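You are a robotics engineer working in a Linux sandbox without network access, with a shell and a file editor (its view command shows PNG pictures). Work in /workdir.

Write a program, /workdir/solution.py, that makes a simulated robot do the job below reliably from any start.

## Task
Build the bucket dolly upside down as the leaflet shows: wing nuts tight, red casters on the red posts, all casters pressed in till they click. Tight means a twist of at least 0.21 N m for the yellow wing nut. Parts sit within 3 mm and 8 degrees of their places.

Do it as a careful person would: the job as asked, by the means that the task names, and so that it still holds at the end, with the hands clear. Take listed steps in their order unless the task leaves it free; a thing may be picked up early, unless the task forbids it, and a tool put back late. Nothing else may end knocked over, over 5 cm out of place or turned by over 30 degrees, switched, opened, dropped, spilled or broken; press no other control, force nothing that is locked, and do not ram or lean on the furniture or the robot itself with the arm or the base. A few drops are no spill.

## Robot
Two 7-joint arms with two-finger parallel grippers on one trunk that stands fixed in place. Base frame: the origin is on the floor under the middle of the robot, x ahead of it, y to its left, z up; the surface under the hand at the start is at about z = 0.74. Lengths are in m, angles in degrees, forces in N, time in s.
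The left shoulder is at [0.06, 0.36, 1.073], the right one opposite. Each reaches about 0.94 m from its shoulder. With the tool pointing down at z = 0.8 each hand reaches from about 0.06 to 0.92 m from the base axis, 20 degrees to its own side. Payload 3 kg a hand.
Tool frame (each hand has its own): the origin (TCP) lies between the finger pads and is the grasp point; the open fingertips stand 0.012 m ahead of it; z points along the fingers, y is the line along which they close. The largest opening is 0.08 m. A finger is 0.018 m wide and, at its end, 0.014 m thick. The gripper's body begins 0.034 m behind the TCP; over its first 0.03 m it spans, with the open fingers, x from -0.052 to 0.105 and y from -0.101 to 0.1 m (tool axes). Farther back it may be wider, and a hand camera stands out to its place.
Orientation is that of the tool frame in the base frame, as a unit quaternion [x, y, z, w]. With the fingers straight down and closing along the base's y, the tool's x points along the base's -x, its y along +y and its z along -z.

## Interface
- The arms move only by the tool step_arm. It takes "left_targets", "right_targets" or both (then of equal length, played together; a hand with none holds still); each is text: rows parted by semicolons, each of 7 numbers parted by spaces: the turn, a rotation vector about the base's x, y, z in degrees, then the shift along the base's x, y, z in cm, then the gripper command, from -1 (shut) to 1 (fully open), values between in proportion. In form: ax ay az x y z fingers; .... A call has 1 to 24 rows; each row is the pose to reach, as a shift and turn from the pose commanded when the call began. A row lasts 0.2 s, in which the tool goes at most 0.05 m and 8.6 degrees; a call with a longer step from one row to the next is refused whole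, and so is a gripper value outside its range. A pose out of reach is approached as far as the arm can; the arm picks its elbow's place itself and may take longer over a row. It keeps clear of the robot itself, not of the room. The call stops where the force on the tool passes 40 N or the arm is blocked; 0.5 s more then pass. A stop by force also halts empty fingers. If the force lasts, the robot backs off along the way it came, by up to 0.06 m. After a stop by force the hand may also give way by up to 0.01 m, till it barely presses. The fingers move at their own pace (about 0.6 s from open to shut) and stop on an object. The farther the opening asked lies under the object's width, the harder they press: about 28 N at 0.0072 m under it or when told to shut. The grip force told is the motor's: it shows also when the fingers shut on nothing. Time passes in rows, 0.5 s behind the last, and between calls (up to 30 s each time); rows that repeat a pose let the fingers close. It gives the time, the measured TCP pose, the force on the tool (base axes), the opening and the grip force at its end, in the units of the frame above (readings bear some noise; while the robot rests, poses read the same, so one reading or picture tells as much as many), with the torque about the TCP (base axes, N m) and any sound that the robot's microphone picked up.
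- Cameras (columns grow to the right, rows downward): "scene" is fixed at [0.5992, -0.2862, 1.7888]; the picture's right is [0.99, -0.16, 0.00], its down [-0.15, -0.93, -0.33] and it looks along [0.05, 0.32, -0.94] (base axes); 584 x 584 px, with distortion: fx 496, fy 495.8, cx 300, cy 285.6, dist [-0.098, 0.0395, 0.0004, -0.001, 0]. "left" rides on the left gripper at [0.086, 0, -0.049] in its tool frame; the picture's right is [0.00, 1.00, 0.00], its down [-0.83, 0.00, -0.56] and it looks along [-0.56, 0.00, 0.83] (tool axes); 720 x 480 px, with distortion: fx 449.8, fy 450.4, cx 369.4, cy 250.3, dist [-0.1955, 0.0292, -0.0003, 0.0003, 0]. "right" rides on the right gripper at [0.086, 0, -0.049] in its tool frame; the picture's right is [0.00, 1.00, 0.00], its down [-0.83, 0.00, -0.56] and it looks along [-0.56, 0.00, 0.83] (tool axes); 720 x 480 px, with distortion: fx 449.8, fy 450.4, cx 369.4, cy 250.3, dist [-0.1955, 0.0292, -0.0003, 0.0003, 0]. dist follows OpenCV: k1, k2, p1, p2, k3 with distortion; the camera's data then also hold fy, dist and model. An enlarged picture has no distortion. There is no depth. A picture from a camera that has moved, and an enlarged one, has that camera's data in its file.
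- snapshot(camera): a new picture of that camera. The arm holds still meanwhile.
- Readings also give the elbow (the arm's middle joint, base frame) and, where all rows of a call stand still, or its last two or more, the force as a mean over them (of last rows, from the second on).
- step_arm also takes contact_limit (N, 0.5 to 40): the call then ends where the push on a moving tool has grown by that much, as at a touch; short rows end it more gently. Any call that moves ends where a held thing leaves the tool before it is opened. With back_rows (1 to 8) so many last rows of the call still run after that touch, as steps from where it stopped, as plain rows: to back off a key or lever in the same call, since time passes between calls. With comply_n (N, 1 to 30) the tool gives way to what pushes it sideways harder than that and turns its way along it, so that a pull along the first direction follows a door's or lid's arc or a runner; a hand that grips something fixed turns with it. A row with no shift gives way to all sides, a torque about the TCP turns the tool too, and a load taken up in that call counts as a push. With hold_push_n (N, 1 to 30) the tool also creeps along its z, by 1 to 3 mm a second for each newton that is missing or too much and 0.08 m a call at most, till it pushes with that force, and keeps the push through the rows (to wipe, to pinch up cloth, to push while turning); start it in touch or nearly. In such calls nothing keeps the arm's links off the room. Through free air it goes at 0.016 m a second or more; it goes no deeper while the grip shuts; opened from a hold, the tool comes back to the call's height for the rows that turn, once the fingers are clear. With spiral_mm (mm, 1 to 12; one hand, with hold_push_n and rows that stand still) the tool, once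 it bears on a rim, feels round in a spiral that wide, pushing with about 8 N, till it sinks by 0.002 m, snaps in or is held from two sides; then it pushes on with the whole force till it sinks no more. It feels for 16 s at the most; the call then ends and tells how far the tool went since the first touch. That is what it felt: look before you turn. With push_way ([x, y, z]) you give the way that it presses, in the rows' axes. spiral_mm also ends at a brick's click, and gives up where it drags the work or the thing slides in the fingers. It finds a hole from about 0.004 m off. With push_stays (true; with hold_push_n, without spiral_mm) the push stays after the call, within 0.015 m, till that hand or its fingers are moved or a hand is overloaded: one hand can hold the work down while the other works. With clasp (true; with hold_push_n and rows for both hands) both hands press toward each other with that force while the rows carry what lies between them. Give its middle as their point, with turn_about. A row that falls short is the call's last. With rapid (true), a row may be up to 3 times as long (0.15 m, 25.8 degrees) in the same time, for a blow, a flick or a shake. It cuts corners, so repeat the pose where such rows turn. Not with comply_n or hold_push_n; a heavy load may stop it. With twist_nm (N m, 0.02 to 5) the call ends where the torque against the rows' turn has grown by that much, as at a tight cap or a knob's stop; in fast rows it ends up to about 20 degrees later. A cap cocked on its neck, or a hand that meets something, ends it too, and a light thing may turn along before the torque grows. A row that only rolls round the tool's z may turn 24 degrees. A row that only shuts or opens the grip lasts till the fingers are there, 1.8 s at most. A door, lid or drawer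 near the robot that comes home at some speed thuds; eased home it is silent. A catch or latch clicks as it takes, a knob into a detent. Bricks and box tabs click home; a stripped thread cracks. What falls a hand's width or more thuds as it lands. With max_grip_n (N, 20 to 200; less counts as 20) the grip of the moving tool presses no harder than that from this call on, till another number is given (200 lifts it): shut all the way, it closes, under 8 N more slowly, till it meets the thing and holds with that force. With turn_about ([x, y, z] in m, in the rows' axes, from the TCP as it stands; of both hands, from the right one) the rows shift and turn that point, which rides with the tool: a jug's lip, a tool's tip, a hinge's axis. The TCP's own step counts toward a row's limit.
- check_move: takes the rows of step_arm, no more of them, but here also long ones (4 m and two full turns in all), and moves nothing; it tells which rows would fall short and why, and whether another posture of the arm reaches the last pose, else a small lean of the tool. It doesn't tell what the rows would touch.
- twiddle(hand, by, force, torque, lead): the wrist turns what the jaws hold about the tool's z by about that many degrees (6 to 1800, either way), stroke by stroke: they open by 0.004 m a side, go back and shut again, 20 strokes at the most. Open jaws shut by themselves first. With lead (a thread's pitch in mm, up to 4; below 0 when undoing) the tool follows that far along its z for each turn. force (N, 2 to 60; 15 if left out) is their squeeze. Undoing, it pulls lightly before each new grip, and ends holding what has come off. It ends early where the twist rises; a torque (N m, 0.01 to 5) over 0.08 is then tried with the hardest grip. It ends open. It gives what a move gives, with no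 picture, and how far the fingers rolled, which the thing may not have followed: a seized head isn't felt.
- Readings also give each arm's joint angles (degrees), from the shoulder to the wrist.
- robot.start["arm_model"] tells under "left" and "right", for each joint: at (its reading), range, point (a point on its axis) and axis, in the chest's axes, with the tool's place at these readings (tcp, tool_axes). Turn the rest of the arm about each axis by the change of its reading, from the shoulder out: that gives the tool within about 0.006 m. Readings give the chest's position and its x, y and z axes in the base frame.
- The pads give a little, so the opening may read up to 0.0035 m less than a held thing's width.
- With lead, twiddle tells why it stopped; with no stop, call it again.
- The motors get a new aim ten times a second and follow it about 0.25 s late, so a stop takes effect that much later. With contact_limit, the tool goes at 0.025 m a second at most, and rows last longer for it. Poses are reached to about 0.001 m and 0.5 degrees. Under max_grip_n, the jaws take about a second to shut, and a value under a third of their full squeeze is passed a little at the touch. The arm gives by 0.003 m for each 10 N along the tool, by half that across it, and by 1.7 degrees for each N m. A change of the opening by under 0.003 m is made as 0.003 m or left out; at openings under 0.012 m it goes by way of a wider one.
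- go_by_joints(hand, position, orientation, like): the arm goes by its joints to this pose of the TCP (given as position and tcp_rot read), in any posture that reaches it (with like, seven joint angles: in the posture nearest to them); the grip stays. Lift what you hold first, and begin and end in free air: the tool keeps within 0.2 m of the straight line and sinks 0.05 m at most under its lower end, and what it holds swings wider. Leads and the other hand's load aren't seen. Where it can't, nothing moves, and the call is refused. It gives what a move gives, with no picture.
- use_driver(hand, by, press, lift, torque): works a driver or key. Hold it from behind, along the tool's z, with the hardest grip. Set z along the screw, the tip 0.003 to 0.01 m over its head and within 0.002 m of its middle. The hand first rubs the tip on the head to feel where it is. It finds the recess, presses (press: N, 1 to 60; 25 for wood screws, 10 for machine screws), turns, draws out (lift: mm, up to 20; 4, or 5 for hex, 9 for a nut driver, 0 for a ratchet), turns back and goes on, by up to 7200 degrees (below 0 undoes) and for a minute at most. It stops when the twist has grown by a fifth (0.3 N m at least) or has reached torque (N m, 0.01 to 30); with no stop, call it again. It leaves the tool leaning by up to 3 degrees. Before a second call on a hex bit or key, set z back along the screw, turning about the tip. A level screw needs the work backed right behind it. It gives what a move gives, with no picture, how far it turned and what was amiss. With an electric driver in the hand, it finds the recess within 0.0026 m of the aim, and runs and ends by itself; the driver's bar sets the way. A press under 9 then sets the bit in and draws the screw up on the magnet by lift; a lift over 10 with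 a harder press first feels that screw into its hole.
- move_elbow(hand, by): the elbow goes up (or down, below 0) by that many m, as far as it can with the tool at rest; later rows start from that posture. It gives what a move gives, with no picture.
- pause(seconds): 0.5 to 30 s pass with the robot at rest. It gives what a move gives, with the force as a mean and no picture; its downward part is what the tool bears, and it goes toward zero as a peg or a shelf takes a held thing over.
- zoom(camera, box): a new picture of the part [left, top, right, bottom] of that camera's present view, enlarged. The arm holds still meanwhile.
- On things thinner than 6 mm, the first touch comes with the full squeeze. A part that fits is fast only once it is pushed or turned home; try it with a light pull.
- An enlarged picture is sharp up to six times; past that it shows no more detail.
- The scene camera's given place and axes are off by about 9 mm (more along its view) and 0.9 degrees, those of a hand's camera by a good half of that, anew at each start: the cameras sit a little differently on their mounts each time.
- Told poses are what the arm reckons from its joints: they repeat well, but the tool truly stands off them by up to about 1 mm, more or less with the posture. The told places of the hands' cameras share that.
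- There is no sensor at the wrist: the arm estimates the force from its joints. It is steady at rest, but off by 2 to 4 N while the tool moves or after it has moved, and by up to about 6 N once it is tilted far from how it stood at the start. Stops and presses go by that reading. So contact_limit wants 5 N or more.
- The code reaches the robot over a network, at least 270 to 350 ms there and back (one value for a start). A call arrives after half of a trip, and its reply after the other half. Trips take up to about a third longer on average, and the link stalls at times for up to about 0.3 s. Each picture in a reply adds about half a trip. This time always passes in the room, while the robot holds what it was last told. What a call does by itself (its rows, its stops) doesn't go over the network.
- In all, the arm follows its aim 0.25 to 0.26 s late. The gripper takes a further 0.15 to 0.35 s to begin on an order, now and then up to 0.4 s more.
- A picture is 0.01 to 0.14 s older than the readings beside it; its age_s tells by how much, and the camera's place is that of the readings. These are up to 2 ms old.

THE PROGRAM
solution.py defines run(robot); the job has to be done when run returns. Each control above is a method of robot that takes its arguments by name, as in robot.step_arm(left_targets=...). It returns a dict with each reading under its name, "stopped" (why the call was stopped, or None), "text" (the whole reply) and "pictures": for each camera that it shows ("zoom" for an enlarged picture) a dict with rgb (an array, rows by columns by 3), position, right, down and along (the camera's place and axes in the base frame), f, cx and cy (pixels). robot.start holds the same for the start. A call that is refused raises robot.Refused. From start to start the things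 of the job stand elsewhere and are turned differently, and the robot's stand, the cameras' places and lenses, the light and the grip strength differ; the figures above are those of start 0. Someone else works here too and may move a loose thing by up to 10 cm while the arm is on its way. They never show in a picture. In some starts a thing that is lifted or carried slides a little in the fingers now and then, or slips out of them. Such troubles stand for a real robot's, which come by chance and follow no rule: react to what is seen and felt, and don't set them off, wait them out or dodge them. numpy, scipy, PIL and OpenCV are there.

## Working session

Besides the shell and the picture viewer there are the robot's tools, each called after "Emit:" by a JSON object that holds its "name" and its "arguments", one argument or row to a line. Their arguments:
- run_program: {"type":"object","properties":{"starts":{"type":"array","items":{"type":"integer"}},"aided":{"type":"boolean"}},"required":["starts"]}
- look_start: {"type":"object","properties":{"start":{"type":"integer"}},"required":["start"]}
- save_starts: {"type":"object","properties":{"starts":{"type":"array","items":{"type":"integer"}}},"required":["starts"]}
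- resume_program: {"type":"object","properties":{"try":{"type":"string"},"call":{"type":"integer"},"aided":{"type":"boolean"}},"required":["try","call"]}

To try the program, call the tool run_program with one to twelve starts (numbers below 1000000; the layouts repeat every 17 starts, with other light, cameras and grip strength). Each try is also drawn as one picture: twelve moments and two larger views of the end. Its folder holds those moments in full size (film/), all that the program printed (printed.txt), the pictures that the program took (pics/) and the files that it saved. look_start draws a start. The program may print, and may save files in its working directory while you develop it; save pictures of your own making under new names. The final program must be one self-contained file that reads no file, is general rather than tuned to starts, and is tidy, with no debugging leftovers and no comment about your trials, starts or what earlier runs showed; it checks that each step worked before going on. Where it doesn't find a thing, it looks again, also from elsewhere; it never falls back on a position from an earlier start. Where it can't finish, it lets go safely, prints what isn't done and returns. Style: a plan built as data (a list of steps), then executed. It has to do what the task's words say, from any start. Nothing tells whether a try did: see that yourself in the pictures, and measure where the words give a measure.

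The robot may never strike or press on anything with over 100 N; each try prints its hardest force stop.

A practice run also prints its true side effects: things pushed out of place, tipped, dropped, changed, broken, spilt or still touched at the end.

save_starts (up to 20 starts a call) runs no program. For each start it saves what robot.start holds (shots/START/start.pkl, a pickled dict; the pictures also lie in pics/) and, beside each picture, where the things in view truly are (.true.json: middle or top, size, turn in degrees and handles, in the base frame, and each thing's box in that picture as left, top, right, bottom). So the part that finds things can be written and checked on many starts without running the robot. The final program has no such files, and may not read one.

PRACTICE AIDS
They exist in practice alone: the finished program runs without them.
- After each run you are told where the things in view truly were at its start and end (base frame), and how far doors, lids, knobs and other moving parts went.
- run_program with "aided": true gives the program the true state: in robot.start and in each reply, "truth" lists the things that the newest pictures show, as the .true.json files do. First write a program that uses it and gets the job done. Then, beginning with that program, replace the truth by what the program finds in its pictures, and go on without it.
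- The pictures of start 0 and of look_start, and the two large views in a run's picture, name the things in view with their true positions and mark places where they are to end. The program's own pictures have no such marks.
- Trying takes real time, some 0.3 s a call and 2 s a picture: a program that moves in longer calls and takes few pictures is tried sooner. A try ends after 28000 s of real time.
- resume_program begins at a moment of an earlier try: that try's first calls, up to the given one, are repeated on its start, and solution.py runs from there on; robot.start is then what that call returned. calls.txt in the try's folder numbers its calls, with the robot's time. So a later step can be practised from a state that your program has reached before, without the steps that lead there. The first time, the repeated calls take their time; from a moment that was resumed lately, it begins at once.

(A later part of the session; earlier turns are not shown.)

```bash
cd /workdir; for s in 202:138 203:92 208:134; do r=${s%:*}; n=${s#*:}; sed -n $((n-9)),$((n+1))p runs/031_start$r/log.txt | cut -c1-200; sed -n $((n+2)),$((n+30))p runs/031_start$r/log.txt | grep -v "zoom\|snapshot\|review" | head -12| cut -c1-200; echo; done
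```

```text
== set the wing nuts on the studs [call 102, t 276, real 497, cpu 70]
  pick nut c1.8 w16/25 l (0.798,0.386,0.757) lean 0@-79 tw -61 bend 47 sl 60 part [797.9, 385.7, 739.7] yaw 76.1 tilt 0.4 [0s]
  pick nut c1.8 w16/25 l (0.798,0.386,0.757) lean 0@-79 tw -61 bend 47 sl 60 part [797.9, 385.7, 739.7] yaw 76.1 tilt 0.4 [0s]
    #104 snapshot {'camera': 'left'}
  review socket t:0.63 socket:0.98 socket:0.84 socket:0.88 nut:0.92 | base [645.8, -48.9, 738.4] yaw -89.4 tilt 0.0 [1s]
  seen nut q 0.92 [798.7, 386.0, 739.4] yaw 76.3 tilt 0.3  hand yaw -104.0
  pick nut c0.2 w16/25 l (0.799,0.386,0.756) lean 0@-97 tw -61 bend 47 sl 59 part [798.7, 386.0, 739.4] yaw 76.3 tilt 0.3 [0s]
    #106 step l 7 {'contact_limit': 8.0}   p [0.7981, 0.3867, 0.7569] yaw -104.0 F [-0.4, 0.2, 1.9] Tz 0.19 w 0.0251
    shut w 0.0 F [-0.3, 0.3, 1.9]
  TROUBLE the nut isn't in the fingers as meant
== get clear [call 107, t 289, real 512, cpu 71]
    shut w 0.0 F [-0.3, 0.3, 1.9]
== find the parts [call 109, t 292, real 515, cpu 71]
  seek nut 1 [[858.0, 459.0, 746.0, 0]] [1s]
== set the wing nuts on the studs [call 114, t 297, real 538, cpu 81]
  pick nut c3.4 w30/39 l (0.857,0.459,0.760) lean 10@-9 tw 26 bend 44 sl 26 part [857.9, 459.2, 740.0] yaw 81.5 tilt 0.2 [0s]
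  pick nut c3.4 w30/39 l (0.857,0.459,0.760) lean 10@-9 tw 26 bend 44 sl 26 part [857.9, 459.2, 740.0] yaw 81.5 tilt 0.2 [0s]
    #115 go_b l 1 {'hand': 'left', 'like': [0.0, 14.0, 0.0, 108.0, 0.0, 58.0, -45.0]}   p [0.6804, 0.3597, 1.0296] yaw -45.1 F [-0.8, -0.3, 1.3] Tz 0.17 w 0.0 J [-0.7, 14.6, 0.8, 105.4, -0.3, 60.3, -4
  seen nut q 0.93 [858.4, 457.7, 739.4] yaw 81.4 tilt 0.2  hand yaw -8.3
  pick nut c1.6 w30/39 l (0.857,0.458,0.759) lean 10@-8 tw 26 bend 43 sl 27 part [858.4, 457.7, 739.4] yaw 81.4 tilt 0.2 [0s]
    #119 step l 7 {'contact_limit': 8.0}   p [0.8572, 0.4571, 0.7595] yaw -8.8 F [0.3, -0.5, 1.4] Tz 0.17 w 0.0389
    shut w 0.0292 F [0.0, -0.2, 1.8]
  grasped w 0.0292 f 29.0 joints [-5.0, 68.0, -3.0, 58.0, 8.0, 44.0, -20.0]

== set the wing nuts on the studs [call 71, t 177, real 313, cpu 35]
  pick nut c2.9 w16/25 l (0.721,0.291,0.765) lean 0@-98 tw 2 bend 36 sl 134 part [720.7, 291.2, 743.6] yaw 131.5 tilt 0.2 [1s]
  pick nut c2.9 w16/25 l (0.721,0.291,0.765) lean 0@-98 tw 2 bend 36 sl 134 part [720.7, 291.2, 743.6] yaw 131.5 tilt 0.2 [0s]
    #73 snapshot {'camera': 'left'}
  review base:0.89 socket t:0.75 socket:0.95 socket:0.96 nut:0.97 nut:0.92 | base [662.5, -89.3, 739.5] yaw -90.0 tilt 0.0 [1s]
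  seen nut q 0.92 [721.1, 289.8, 743.5] yaw 131.6 tilt 0.1  hand yaw -48.4
  pick nut c1.4 w16/25 l (0.721,0.290,0.765) lean 0@-150 tw 3 bend 36 sl 134 part [721.1, 289.8, 743.5] yaw 131.6 tilt 0.1 [0s]
    #75 step l 7 {'contact_limit': 8.0}   p [0.7206, 0.2888, 0.7653] yaw -48.4 F [-1.0, 0.3, -0.3] Tz 0.0 w 0.025
    shut w 0.0 F [-1.0, 0.3, -0.3]
  TROUBLE the nut isn't in the fingers as meant
== get clear [call 76, t 189, real 331, cpu 36]
    shut w 0.0 F [-1.0, 0.2, -0.4]
== find the parts [call 78, t 191, real 333, cpu 36]
  seek nut 1 [[732.0, 234.0, 750.0, 0]] [1s]
== set the wing nuts on the studs [call 83, t 195, real 356, cpu 44]
  pick nut c1.9 w16/25 l (0.732,0.234,0.761) lean 0@156 tw 27 bend 38 sl 115 part [731.5, 234.5, 744.0] yaw 151.7 tilt 0.1 [1s]
  pick nut c1.9 w16/25 l (0.732,0.234,0.761) lean 0@156 tw 27 bend 38 sl 115 part [731.5, 234.5, 744.0] yaw 151.7 tilt 0.1 [0s]
    #84 go_b l 1 {'hand': 'left', 'like': [0.0, 14.0, 0.0, 108.0, 0.0, 58.0, -45.0]}   p [0.6804, 0.359, 1.0299] yaw -45.0 F [-0.4, 0.2, -0.6] Tz -0.02 w 0.0 J [-0.7, 14.4, 0.9, 105.7, -0.3, 59.8, -44
  seen nut q 0.91 [732.7, 234.5, 743.8] yaw 151.6 tilt 0.2  hand yaw -28.3
  pick nut c0.1 w16/25 l (0.733,0.235,0.761) lean 0@177 tw 27 bend 39 sl 113 part [732.7, 234.5, 743.8] yaw 151.6 tilt 0.2 [0s]
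    #88 step l 7 {'contact_limit': 8.0}   p [0.7325, 0.2339, 0.7614] yaw -28.2 F [-0.2, -0.2, 0.3] Tz -0.02 w 0.025
    shut w 0.0148 F [-0.3, -0.2, 0.2]
  grasped w 0.0148 f 34.5 joints [10.0, 49.0, 1.0, 92.0, -1.0, 39.0, -17.0]

== set the wing nuts on the studs [call 103, t 267, real 483, cpu 72]
  pick nut c4.0 w30/39 l (0.756,0.236,0.759) lean 20@-102 tw -69 bend 49 sl 81 part [755.8, 233.6, 740.0] yaw 168.5 tilt 0.2 [0s]
  pick nut c4.0 w30/39 l (0.756,0.236,0.759) lean 20@-102 tw -69 bend 49 sl 81 part [755.8, 233.6, 740.0] yaw 168.5 tilt 0.2 [0s]
    #105 snapshot {'camera': 'left'}
  review base:0.75 socket t:0.66 socket:0.88 socket:0.88 socket:0.92 nut:0.95 | base [681.6, -175.5, 739.2] yaw -85.0 tilt 0.0 [2s]
  seen nut q 0.95 [755.1, 233.2, 739.8] yaw 168.1 tilt 0.4  hand yaw -101.5
  pick nut c2.5 w30/39 l (0.756,0.236,0.759) lean 20@-102 tw -69 bend 49 sl 81 part [755.1, 233.2, 739.8] yaw 168.1 tilt 0.4 [0s]
    #107 step l 7 {'contact_limit': 8.0}   p [0.7557, 0.2356, 0.7592] yaw -102.0 F [1.2, 0.5, 2.3] Tz -0.13 w 0.0391
    shut w 0.0 F [1.2, 0.6, 2.2]
  TROUBLE the nut isn't in the fingers as meant
== get clear [call 108, t 280, real 500, cpu 74]
    shut w 0.0 F [1.1, 0.6, 2.3]
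== find the parts [call 110, t 283, real 504, cpu 74]
  seek nut 2 [[804.0, 267.0, 746.0, 0]] [3s]
== set the wing nuts on the studs [call 115, t 289, real 527, cpu 84]
  pick nut c3.7 w16/25 l (0.800,0.268,0.758) lean 20@-14 tw 31 bend 15 sl 107 part [803.8, 267.0, 740.0] yaw 165.9 tilt 0.1 [0s]
  pick nut c3.7 w16/25 l (0.800,0.268,0.758) lean 20@-14 tw 31 bend 15 sl 107 part [803.8, 267.0, 740.0] yaw 165.9 tilt 0.1 [0s]
    #116 go_b l 1 {'hand': 'left', 'like': [0.0, 14.0, 0.0, 108.0, 0.0, 58.0, -45.0]}   p [0.6799, 0.3596, 1.0302] yaw -44.9 F [0.1, -0.2, 2.0] Tz -0.11 w 0.0 J [-1.2, 14.3, 1.4, 105.8, -0.7, 59.8, -4
  seen nut q 0.88 [803.3, 267.2, 739.6] yaw 165.4 tilt 0.2  hand yaw -14.1
  pick nut c1.9 w16/25 l (0.800,0.268,0.758) lean 20@-15 tw 29 bend 16 sl 107 part [803.3, 267.2, 739.6] yaw 165.4 tilt 0.2 [0s]
    #120 step l 7 {'contact_limit': 8.0}   p [0.8, 0.2677, 0.7579] yaw -14.6 F [0.8, 0.7, 2.8] Tz -0.15 w 0.0251
    shut w 0.015 F [0.7, 0.7, 2.7]
  grasped w 0.015 f 31.8 joints [6.0, 54.0, 1.0, 91.0, 7.0, 15.0, -14.0]
```

```bash
cd /workdir; cat src/i_plan.py
```

```text
# ---------------------------------------------------------------- choosing grasps, places and ways

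def box_points(xs, ys, zs):
    return np.array(list(itertools.product(xs, ys, zs)), float) * MM


def carried(tools, points):
    """Points given in the tool's frame, for each of many tool poses."""
    return points @ tools[:, :3, :3].transpose(0, 2, 1) + tools[:, None, :3, 3]


STAND_OFF, HOVER, FINGER_SLACK = 70 * MM, 18 * MM, 4.5 * MM
BODY = np.vstack([box_points((-22, 0, 22), range(-102, 103, 12), [-34]), box_points((-52, -40), (-18, -6, 6, 18), (-44, -56)),
                  box_points((72, 85, 98, 112), (-17, -6, 6, 17), [-40])])
UPPER_BODY = np.vstack([box_points((-28, 28), range(-96, 97, 24), (-66, -100)), box_points([-48], (-12, 12), (-70, -90)),
                        box_points((52, 80, 105), (-12, 12), [-75]), box_points((-38, 0, 38), (-38, 0, 38), (-125, -160)),
                        box_points((-20, 20), (75, 100), [-130])])
BALL = 56 * MM * np.vstack([sphere_points(44)[19:], -Z])
TIPPINGS = [turn(Y, lean) @ DOWN for lean in (-24, -12, 0, 15, 30, 40, 46, 52)]
ELBOW_SWIVELS = np.radians((-45, 0, 45))
ONE_FINGER = np.vstack([box_points((-9, -3, 3, 9), (0.5, 6, 12, 18.5), [12])]
                       + [box_points((-9, 0, 9), (0.5, 10, thick), [z]) for z, thick in ((0, 20), (-12, 25), (-24, 31))])
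FINGERS = np.vstack([ONE_FINGER, ONE_FINGER * (1, -1, 1)])
RELAY_COST, MAKESHIFT_COST, DEAD_END, GOOD_ENOUGH = 3.0, 11.0, 40.0, 8.0

Pick = namedtuple("Pick", "cost arm thing tool opening width within firm", defaults=[None, None, True])


class Place(namedtuple("Place", "cost target tool")):
    """A target, with the tool's pose for the held part to end there."""

    @property
    def hover(self):
        return shift(z=self.target.seat.mouth + HOVER) @ self.tool


@dataclass
class Target:
    """Where a part may go: its pose on the thing that bears the seat, or in the room."""
    seat: Seat
    anchor: Thing
    within: np.ndarray

    @property
    def at(self):
        return self.within if self.anchor is None else self.anchor.at @ self.within


@dataclass
class Load:
    """A part in a hand, with its pose in the tool's frame."""
    arm: Arm
    kind: str
    within: np.ndarray
    width: float
    firm: bool = True
    fumbles: int = 0


@functools.cache
def firm_grasps(kind):
    """The kind's grasps in which the fingers meet only the faces meant; those that hide a caster's stem cost more."""
    shape, kept = SHAPES[kind], []
    for grasp in KINDS[kind].grasps:
        u, v, w = apply(inverse(grasp.at), shape.points).T
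        if np.abs(v[(np.abs(u) < 11 * MM) & (w < 13.5 * MM)]).max() < grasp.width / 2 + MM:
            eye = (grasp.at @ CAMERA_IN_TOOL)[:3, 3]
            blind = kind.endswith("caster") and shape.hides(np.array([6 * MM * unit(eye * (1, 1, 0)) - 0.02 * Z]), eye).any()
            kept.append(grasp._replace(cost=grasp.cost + 0.8 * blind))
    return kept


class Relief:
    """The height of everything, widened by three margins."""

    def __init__(self, heights):
        self.tight, self.wide, self.broad = (cv2.dilate(heights, ROOM.disc(radius * MM)) for radius in (2, 6, 14))

    @staticmethod
    def above(heights, points):
        return (points[..., 2] - heights[ROOM.cells(points)]).min(axis=-1)

    def finger_room(self, tools, widths):
        """The room under the fingers, a little wider open than the widths, with the least and with a good margin."""
        points = carried(tools, FINGERS + np.sign(FINGERS) * Y * np.reshape(widths, (-1, 1, 1)) / 2)
        return self.above(self.tight, points), self.above(self.wide, points)

    def body_room(self, arm, tools):
        """The room under the gripper's body, its camera and the links of the wrist, wherever the elbow may stand."""
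        links = [tools[:, :3, 3] - WRIST_TO_TOOL * tools[:, :3, 2]]
        for wrist, forearm, hinge, *_ in (arm.posture(tools, swivel) for swivel in ELBOW_SWIVELS):
            links += [wrist, wrist + 0.076 * hinge, wrist + 0.06 * hinge - 0.13 * forearm]
        balls = (np.stack(links, axis=1)[:, :, None] + BALL).reshape(len(tools), len(links) * len(BALL), 3)
        return np.min([self.above(self.wide, carried(tools, BODY)), self.above(self.broad, carried(tools, UPPER_BODY)),
                       self.above(self.broad, balls) - 3 * MM], axis=0)


class Planner:
    def __init__(self, world, arms):
        self.world, self.arms = world, arms
        self.failures, self.latest, self.outlooks, self.impatience = [], None, {}, 0.0

    def strain(self, arm, relief, tools, widths, spare=0):
        """What it costs to work at these tool poses: infinite where the arm doesn't reach or the hand doesn't fit."""
        shape = tools.shape[:-2]
        tools, widths = tools.reshape(-1, 4, 4), np.broadcast_to(widths, shape).ravel()
        cost = np.full(len(tools), np.inf)
        lean = np.degrees(np.arccos(np.clip(-tools[:, 2, 2], -1, 1)))
        usable = np.flatnonzero((lean < 62) & (np.linalg.norm(tools[:, :2, 3] - arm.shoulder[:2], axis=1) < 0.95))
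        for index in np.array_split(usable, 1 + len(usable) // 8000):
            index = index[arm.reaches(tools[index], spare)]
            index = index[arm.reaches(tools[index] @ shift(z=-STAND_OFF), spare) & arm.reaches(shift(z=0.045) @ tools[index], spare)]
            tight, wide = relief.finger_room(tools[index], widths[index])
            index, tight, wide = (values[tight > MM] for values in (index, tight, wide))
            body = np.minimum(relief.body_room(arm, tools[index]), relief.body_room(arm, tools[index] @ shift(z=-STAND_OFF)))
            posture = arm.posture(tools[index])
            cost[index] = (np.where(body > 2 * MM, ramp(body, 15 * MM, 2 * MM), np.inf) + (lean[index] / 30) ** 2
                           + 1.5 * ramp(wide, 0, -8 * MM) + 0.7 * ramp(tight, 3.5 * MM, MM)
                           + ramp(posture.slack, 15 * MM, 3 * MM) + ramp(posture.slack, 3 * MM, 0) + ramp(posture.bend, 22, 10)
                           + ramp(np.abs(posture.twist), 125, TWIST_RANGE) + np.abs(posture.twist) / 400)
        for failed_arm, failed in self.failures:
            alike = np.sum(tools[:, :3, :3] * failed[:3, :3], axis=(1, 2)) > 2.85
            cost += 2.5 * (failed_arm is arm) * alike * (np.linalg.norm(tools[:, :3, 3] - failed[:3, 3], axis=1) < 0.025)
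        return cost.reshape(shape)

    @staticmethod
    def way_cost(arm, tools):
        """A small cost for getting to these poses, so that a choice once made is kept."""
        far = np.linalg.norm(tools[..., :3, 3] - arm.pose[:3, 3], axis=-1)
        turned = np.sum(tools[..., :3, :3] * arm.pose[:3, :3], axis=(-2, -1))
        return 0.6 * ramp(far, 0.1, 0.6) + 0.6 * ramp(turned, 2.99, 2.93) + 0.6 * ramp(far, 0.075, 0.1)

    def free_spots(self, relief):
        """Flat places on the table, the roomiest first; none near the base while it may yet be moved."""
        world = self.world
        low = cv2.erode(relief.tight, ROOM.disc(0.012))
        flat = (relief.broad - low < 1.5 * MM) & (distance_inside(world.table) > 0.04) & (world.bulky == 0)
        points = ROOM.points(TABLE)[::5, ::5].reshape(-1, 3)
        points = points[flat[ROOM.cells(points)] & (np.linalg.norm(points - world.base.core, axis=1) < 0.55)]
        points = points[[self.remoteness(point) < 0.81 for point in points]]
        points[:, 2] = [world.floor_at(point) for point in points]
        cells = ROOM.cells(points)
        room = distance_inside(flat)[cells].clip(0, 0.04) + distance_inside(relief.tight < TABLE + 0.02)[cells].clip(0, 0.12) / 2
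        lane = 0.0 if world.built else 0.24
        usable = (np.abs(relief.tight[cells] - points[:, 2]) < 3 * MM) & (np.abs(points - world.base.core)[:, 1] >= lane)
        spots = []
        for k in np.argsort(-room):
            if usable[k] and all(length(points[k] - spot) > 0.065 for spot in spots):
                spots.append(points[k])
        return spots

    def floor_places(self, kind, relief, rests):
        """Poses of a part on the free spots, standing in these ways."""
        shape, poses = SHAPES[kind], []
        outline = evenly(shape.points, 120)
        for (k, spot), rest in itertools.product(enumerate(self.free_spots(relief)), rests):
            for yaw in ANY_TURN[:1] if kind == "socket" and rest[2, 2] > 0.99 else ANY_TURN[k % 2::2]:
                at = pose(turn(Z, yaw) @ rest)
                at[:3, 3] = spot - apply(at, shape.middle) * (1, 1, 0) - apply(at, shape.corners)[:, 2].min() * Z
                if relief.wide[ROOM.cells(apply(at, outline))].max() < spot[2] + 2.5 * MM:
                    poses.append(at)
        return poses

    def relays(self, kind, relief):
        """Where a part may be set down on its way, to be taken anew."""
        targets = [Target(OPEN_FLOOR, None, at) for at in self.floor_places(kind, relief, KINDS[kind].set_down)]
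        if kind.endswith("caster"):
            targets += [Target(seat, anchor, seat.at @ spin(Z, angle))
                        for seat, anchor in self.world.holders() for angle in seat.turns
                        if seat.kind != kind and self.vacant(anchor.at @ seat.at)]
        return targets

    def nearest_arm(self, point):
        return min(self.arms, key=lambda arm: length(point - arm.shoulder))

    def remoteness(self, point):
        return length((point - self.nearest_arm(point).shoulder)[:2])

    def vacant(self, at):
        """Whether no loose part is in or over the mouth of a seat."""
        around = at[:3, 3] + np.array([radius * MM * toward(angle) for radius in (0, 10, 20) for angle in ANY_TURN[::2]])
        return not any(thing.shape.hides(apply(inverse(thing.at), around - 2 * MM * Z), apply(inverse(thing.at), around + Z)).any()
                       for thing in self.world.loose)

    def seat_value(self, seat):
        """Far casters come first, while the hand has room."""
        return 6 * (seat in CASTER_SEATS) * (0.9 - self.remoteness(apply(self.world.base.at, seat.at[:3, 3])))

    def outlook(self, kind, with_relays, held=False):
        """The targets for a kind of part, the cost that remains at each, and the least cost in all for each arm and grasp."""
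        key = kind, with_relays, held
        if key not in self.outlooks:
            relays = self.relays(kind, Relief(self.world.heights())) if with_relays else []
            relief = Relief(self.world.heights([part for part in self.world.loose if part.kind == kind and not held]))
            self.outlooks[key] = self.weigh_targets(kind, relief, relays)
        return self.outlooks[key]

    def weigh_targets(self, kind, relief, relays):
        base = self.world.base
        finals = [Target(seat, base, seat.at @ spin(Z, angle)) for seat in SEATS for angle in seat.turns
                  if seat.kind == kind and seat not in self.world.built]
        targets = finals + relays
        values = np.array([self.seat_value(final.seat) for final in finals] + [DEAD_END] * len(relays))
        if not targets:
            return targets, values, {arm: np.inf for arm in self.arms}
        tools, widths, own = self.tools_for(kind, [shift(z=t.seat.let_go_at) @ t.at for t in targets], firm_grasps(kind))
        costs = {arm: self.strain(arm, relief, tools, widths).min(axis=1) for arm in self.arms}
        extra = np.array([RELAY_COST + (t.anchor is base) for t in relays])
        for _ in range(4):
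            onward = {arm: (costs[arm] + values[:, None]).min(axis=0) for arm in self.arms}
            again = np.min([(costs[arm] + own + onward[arm]).min(axis=1) for arm in self.arms], axis=0)
            values[len(finals):] = np.minimum(again[len(finals):] + extra, DEAD_END)
        return targets, values, onward

    @staticmethod
    def tools_for(kind, poses, grasps):
        """Tool poses by pose, symmetry and grasp; and each grasp's width and own cost."""
        turns = np.array([spin(Z, angle) for angle in KINDS[kind].symmetries])
        at, widths, own = (np.array(column) for column in zip(*grasps))
        return np.array(poses)[:, None, None] @ turns[:, None] @ at, widths, own

    def buried(self, thing):
        """Whether another loose part lies over this one."""
        points = apply(thing.at, evenly(thing.shape.points, 100))
        return any(other.shape.hides(apply(inverse(other.at), points), apply(inverse(other.at), points + Z), -MM).sum() > 3
                   for other in self.world.loose if other is not thing)

    def cheapest(self, arm, thing, relief, tools, widths, costs, spare=0):
        """The best of many tool poses on a thing: its cost, and its index into the flattened poses."""
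        aside = np.linalg.norm((tools @ shift(z=-STAND_OFF) - arm.pose)[..., :3, 3], axis=-1) > 0.04
        aside |= np.sum(tools[..., :3, :3] * arm.pose[:3, :3], axis=(-2, -1)) < 2.7
        cost = (self.strain(arm, relief, tools, widths, spare) + self.way_cost(arm, tools) + self.impatience * aside
                + costs + 3 * thing.misses).ravel()
        return cost.min(), cost.argmin()

    def firm_pick(self, arm, thing, relief, onward):
        tools, widths, own = self.tools_for(thing.kind, [thing.at], firm_grasps(thing.kind))
        cost, k = self.cheapest(arm, thing, relief, tools, widths, own + onward + 4 * self.buried(thing))
        tool, width = tools.reshape(-1, 4, 4)[k], widths[k % len(widths)]
        return Pick(cost, arm, thing, tool, width + 2 * FINGER_SLACK, width, inverse(tool) @ thing.at)

    @staticmethod
    @functools.cache
    def set_down_costs(kind):
        """For each makeshift grasp, how hard it is to lay the part on a bare table with it."""
        _, shut, _, widths, _ = makeshift_grasps(kind)
        costs = [np.full(len(shut), 5.0)]
        for rest in KINDS[kind].set_down:
            up = rest[2] @ shut[:, :3]
            fingers = (up[:, :3] @ FINGERS.T).min(axis=1) - np.abs(up[:, 1]) * widths / 2
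            room = np.minimum(fingers, (up[:, :3] @ BODY[::2].T).min(axis=1) - 3 * MM) + up[:, 3] - (SHAPES[kind].corners @ rest[2]).min()
            costs.append(np.where(room > 0, (np.degrees(np.arccos(np.clip(-up[:, 2], -1, 1))) / 30) ** 2, np.inf))
        return np.min(costs, axis=0)

    def makeshift_pick(self, arm, thing, relief, onward):
        """The best makeshift grasp. For a nut, whose low wing may lie on the floor, the fingertips go right down."""
        tools, shut, extents, widths, own = makeshift_grasps(thing.kind)
        extents = np.maximum(extents - 3 * MM, 4 * MM)
        if thing.kind.endswith("caster"):
            own = own + self.set_down_costs(thing.kind)
        else:
            least_tilts = np.degrees(np.arccos((shut[:, 2, :3] @ np.array(TIPPINGS)[:, 2].T).max(axis=1).clip(-1, 1)))
            own = own + (least_tilts - max(tilt(thing.at) - 72, 12)).clip(0, 52) / 4
        cost, k = self.cheapest(arm, thing, relief, thing.at @ tools, extents, own + onward + 4 * self.buried(thing), -2)
        tool = thing.at @ tools[k:k + 1]
        room = relief.finger_room(tool, extents[k])[0][0]
        deeper = shift(z=-min(room, relief.body_room(arm, tool)[0] - MM) * (thing.kind == "nut" and room < 6 * MM))
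        return Pick(cost + MAKESHIFT_COST, arm, thing, deeper @ tool[0], extents[k] + 2 * FINGER_SLACK, widths[k],
                    inverse(deeper @ thing.at @ shut[k]) @ thing.at, firm=False)

    def choose_pick(self, things):
        """The part, arm and grasp with which a seat is filled most easily."""
        around, kinds = {thing: Relief(self.world.heights([thing])) for thing in things}, {thing.kind for thing in things}
        for with_relays in (False, True):
            onward = {kind: self.outlook(kind, with_relays)[2] for kind in kinds}
            picks = [self.firm_pick(arm, thing, around[thing], onward[thing.kind][arm]) for thing in things for arm in self.arms]
            if min(pick.cost for pick in picks) < GOOD_ENOUGH:
                break
        if min(pick.cost for pick in picks) > MAKESHIFT_COST + 3:
            picks += [self.makeshift_pick(arm, thing, around[thing], min(np.min(cost) for cost in onward[thing.kind].values()))
                      for thing in things for arm in self.arms]
        return self.feasible(picks, f"no grasp brings the {things[0].kind} to its seat")

    def can_pick(self, things):
        try:
            return bool(things and self.choose_pick(things))
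        except Trouble:
            return False

    def best_place(self, load, relief, targets, values):
        if not targets:
            return Place(np.inf, None, None)
        tools = self.tools_for(load.kind, [t.at for t in targets], [Grasp(inverse(load.within), load.width, 0)])[0][:, :, 0]
        lifted = np.array([shift(z=t.seat.let_go_at) for t in targets])[:, None] @ tools
        cost = self.strain(load.arm, relief, lifted, load.width) + np.reshape(values, (-1, 1)) + self.way_cost(load.arm, tools)
        if not load.firm:
            cost += 12 * np.linalg.norm(tools[..., :3, 3] - load.arm.pose[:3, 3], axis=-1)
        k = np.unravel_index(cost.argmin(), cost.shape)
        return Place(cost[k], targets[k[0]], tools[k])

    def choose_place(self, load, finish):
        """Where the held part goes next (to its seat only with finish), and the tool's pose for the part to end there."""
        world, relief = self.world, Relief(self.world.heights())
        seats = [seat for seat in world.open_seats(load.kind) if finish and self.vacant(world.base.at @ seat.at)]
        for with_relays, limit in ((False, GOOD_ENOUGH), (True, np.inf)):
            targets, values, _ = self.outlook(load.kind, with_relays, held=True)
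            barred = [t.seat.kind == load.kind and t.seat not in seats for t in targets]
            place = self.best_place(load, relief, targets, np.where(barred, np.inf, values))
            if place.cost < limit:
                return place
        return self.makeshift_place(load, relief)

    def makeshift_place(self, load, relief):
        """A roomy spot for a part that can't be stood squarely: a caster as it hangs, others as upright as may be."""
        tips = not load.kind.endswith("caster")
        rests = [tool @ load.within[:3, :3] for tool in [load.arm.pose[:3, :3]] + TIPPINGS * tips]
        poses = self.floor_places(load.kind, relief, rests)
        crowding = sum(ramp(cv2.dilate(relief.broad, ROOM.disc(radius)) - relief.tight, 2 * MM, height)
                       for radius, height in ((0.022, 5 * MM), (0.036, 8 * MM), (0.06, 0.05)))
        crowding += 2 * ramp(distance_inside(self.world.table), 0.1, 0.04) + 3 * (relief.tight > TABLE + DECK / 2)
        values = np.array([15 * abs(self.remoteness(at[:3, 3]) - 0.63) + 1.5 * crowding[ROOM.cells(at[:3, 3])]
                           + tips * (tilt(at) - min(map(tilt, rests))) / 3 for at in poses])
        places = [self.best_place(load, relief, [Target(floor, None, at) for at in poses], values + extra)
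                  for floor, extra in ((OPEN_FLOOR, 0), (LAST_RESORT, 5))]
        return self.feasible(places, f"no place takes the {load.kind} as it is held")

    def lowest(self, load, place):
        """How far above its end the part is when it comes to rest or the fingers run out of room."""
        seat = place.target.seat
        heights = np.arange(seat.rests_at + 0.5 * MM, seat.let_go_at, MM)
        tools = np.array([shift(z=height) @ place.tool for height in heights])
        relief = Relief(self.world.heights())
        room = np.minimum(relief.finger_room(tools, load.width)[0], relief.body_room(load.arm, tools) + 5 * MM * (seat is not LAST_RESORT))
        return min(heights[room > MM], default=seat.let_go_at)

    def choose_handle(self, move):
        """The arm and the grasp on a post with which to draw the base along."""
        base = self.world.base
        relief = Relief(self.world.heights([base, *(self.world.built.get(seat) for seat in SOCKET_SEATS)]))
        tools, width = base.at @ np.array([grasp.at for grasp in POST_GRASPS]), POST_GRASPS[0].width
        lever = np.linalg.norm(np.cross(tools[:, :3, 3] - base.core, unit(move))[:, 2:], axis=1)
        pushing = (tools[:, :3, 3] - base.core) @ move < 0
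        picks = []
        for arm in self.arms:
            costs = 20 * lever + 3 * pushing + np.where(arm.reaches(shift(*move) @ tools, 2), 0, np.inf)
            cost, k = self.cheapest(arm, base, relief, tools, width, costs)
            picks.append(Pick(cost, arm, base, tools[k], width + 3 * FINGER_SLACK, width))
        return self.feasible(picks, "no post is within reach")

    def choose_touch(self, caster):
        """The arm and the pose at which its shut fingertips bear on top of a caster's wheel."""
        relief, top, picks = Relief(self.world.heights([caster])), apply(caster.at, WHEEL) + 0.025 * Z, []
        rotations = [turn(Z, yaw) @ turn(Y, lean) @ DOWN for yaw in ANY_TURN for lean in either_way(0, 8, 16, 24, 32, 40)]
        tools = np.array([pose(r, top - r @ (-9 * MM * np.sign(round(r[2, 0], 3)), 0, 12 * MM)) for r in rotations])
        for arm in self.arms:
            cost, k = self.cheapest(arm, caster, relief, tools, 0.0, 0.0)
            picks.append(Pick(cost, arm, caster, tools[k], 0.0))
        return self.feasible(picks, "the caster is out of reach")

    @staticmethod
    def feasible(choices, complaint):
        best = min(choices, key=lambda choice: choice.cost)
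        if best.cost >= DEAD_END:
            raise Trouble(complaint)
        return best

    def turning_room(self, nut, point, opening):
        """The arm that can turn farthest with its upright tool at the point over a nut, and its lowest and highest yaw."""
        relief, ranges = Relief(self.world.heights([nut])), []
        for arm in self.arms:
            yaws = heading(point - arm.shoulder) + TWIST_MIDDLE * arm.side + np.arange(-150, 151, 10)
            tools = np.array([pose(pointing(yaw), point) for yaw in yaws])
            labels, count = ndimage.label(np.isfinite(self.strain(arm, relief, tools, opening - 2 * FINGER_SLACK)))
            for run in (yaws[labels == k + 1] for k in range(count)):
                ranges.append((np.ptp(run) + 100 * arm.posture(tools[0]).slack - 30 * self.way_cost(arm, tools).min(), arm, run))
        if not ranges or np.ptp(max(ranges, key=lambda entry: entry[0])[2]) < 190:
            raise Trouble("no hand has room to turn the nut")
        _, arm, run = max(ranges, key=lambda entry: entry[0])
        return arm, run[0], run[-1]

    def route(self, arm, goal, width, load):
        """Rows that lead over everything to the goal, low and with a load over the table; None if the joints allow no way."""
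        relief, on_table = Relief(self.world.heights()), distance_inside(self.world.table)
        best, least = None, np.inf
        for rise in np.arange(0, 0.31, 0.025):
            start, end = (arm.raised(tool, min(arm.pose[2, 3], goal[2, 3]) + rise) for tool in (arm.pose, goal))
            for way in arm.swings(start, end):
                inside = on_table[ROOM.cells(way[:, :3, 3])]
                cost = rise + 5 * (load is not None) * max(min(0.09, inside[0], inside[-1]) - inside.min() - 0.005, 0)
                if cost >= least:
                    continue
                tools = np.array([blend(a, b, share) for a, b in zip(way, way[1:]) for share in (0, 1 / 3, 2 / 3)] + [end])
                rooms = [relief.finger_room(tools, width)[1], relief.body_room(arm, tools)]
                if load is not None:
                    rooms.append(relief.above(relief.wide, carried(tools @ load.within, evenly(SHAPES[load.kind].points, 80))))
                if np.min(rooms) > 13 * MM:
                    up = [] if start is arm.pose else straight(arm.pose, start) + [start]
                    best, least = up + list(way[1:]) + ([] if end is goal else [end] + straight(end, goal)), cost
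            if least <= rise:
                break
        return best

    def clear_moves(self, moves):
        """Those of the moves on which the base stays on the table and runs into nothing."""
        world, base = self.world, self.world.base
        others = cv2.dilate(world.heights([base, *world.built.values()]), ROOM.disc(6 * MM))
        outline, on_table = apply(base.at, base.shape.points), distance_inside(world.table)
        for move in moves:
            way = outline + np.linspace(0, 1, 17)[:, None, None] * move
            grazed = (others[ROOM.cells(way)] > way[..., 2] + 2 * MM).sum(axis=1)
            if not move.any() or grazed.max() <= grazed[0] and on_table[ROOM.cells(base.core + move)] > 0.125:
                yield move

    def base_shift(self):
        """How to move the base so that its studs and posts are within easy reach."""
        def shortfall(move):
            def far(seats):
                return np.array([self.remoteness(apply(self.world.base.at, seat.at[:3, 3]) + move) for seat in seats])
            return 10 * np.sum((far(NUT_SEATS) - 0.775).clip(0)) + np.sum((far(CASTER_SEATS) - 0.785).clip(0)) + 0.15 * length(move)

        best = next(self.clear_moves(sorted(box_points(range(0, -201, -5), range(-60, 61, 10), [0]), key=shortfall)))
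        return best if shortfall(best) < shortfall(np.zeros(3)) - 0.012 else None

    def freeing_shift(self, part):
        """How to move the base aside so that a part that lies too close to it can be picked."""
        base, home = self.world.base, self.world.base.at
        away = heading(base.core - part.core)
        moves = [far * toward(away + angle) for far in (0.05, 0.085, 0.12) for angle in sorted(either_way(0, 30, 55, 80), key=abs)]
        for move in list(self.clear_moves(moves)):
            base.at = shift(*move) @ home
            free = self.can_pick([part])
            base.at = home
            self.outlooks.clear()
            if free:
                return move
        raise Trouble(f"the {part.kind} lies where no hand gets at it")
```

```bash
cd /workdir; ls runs/031_start200/film runs/031_start200/pics | tail -30 | tr '\n' ' '; cat > dev/ends.py <<'EOF'
import sys, glob, cv2, numpy as np, os
tiles=[]
for r in sys.argv[1:]:
    ps=sorted(p for p in glob.glob(f"runs/{r}/pics/*.png")+glob.glob(f"runs/{r}/pics/*.jpg") if 'zoom' in p)
    ps.sort(key=lambda p:int(os.path.basename(p).split('_')[0]))
    im=cv2.imread(ps[-3]); im=cv2.resize(im,(430,430),interpolation=cv2.INTER_AREA)
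    cv2.putText(im,r[-8:],(5,20),0,0.7,(0,0,0),4); cv2.putText(im,r[-8:],(5,20),0,0.7,(255,255,255),1); tiles.append(im)
c=3 if len(tiles)<=9 else 4
while len(tiles)%c: tiles.append(np.zeros_like(tiles[0]))
cv2.imwrite("dev/v.png",np.vstack([np.hstack(tiles[i:i+c]) for i in range(0,len(tiles),c)]))
EOF
python dev/ends.py $(cd runs; ls -d 031_*)
```

```text
503_right.json 503_right.png 509_right.json 509_right.png 514_right.json 514_right.png 516_right.json 516_right.png 523_right.json 523_right.png 529_right.json 529_right.png 531_right.json 531_right.png 540_right.json 540_right.png 549_right.json 549_right.png 563_left.json 563_left.png 575_left.json 575_left.png 584_scene.json 584_scene.png 585_zoom.json 585_zoom.png 586_zoom.json 586_zoom.png 587_zoom.json 587_zoom.png 
```

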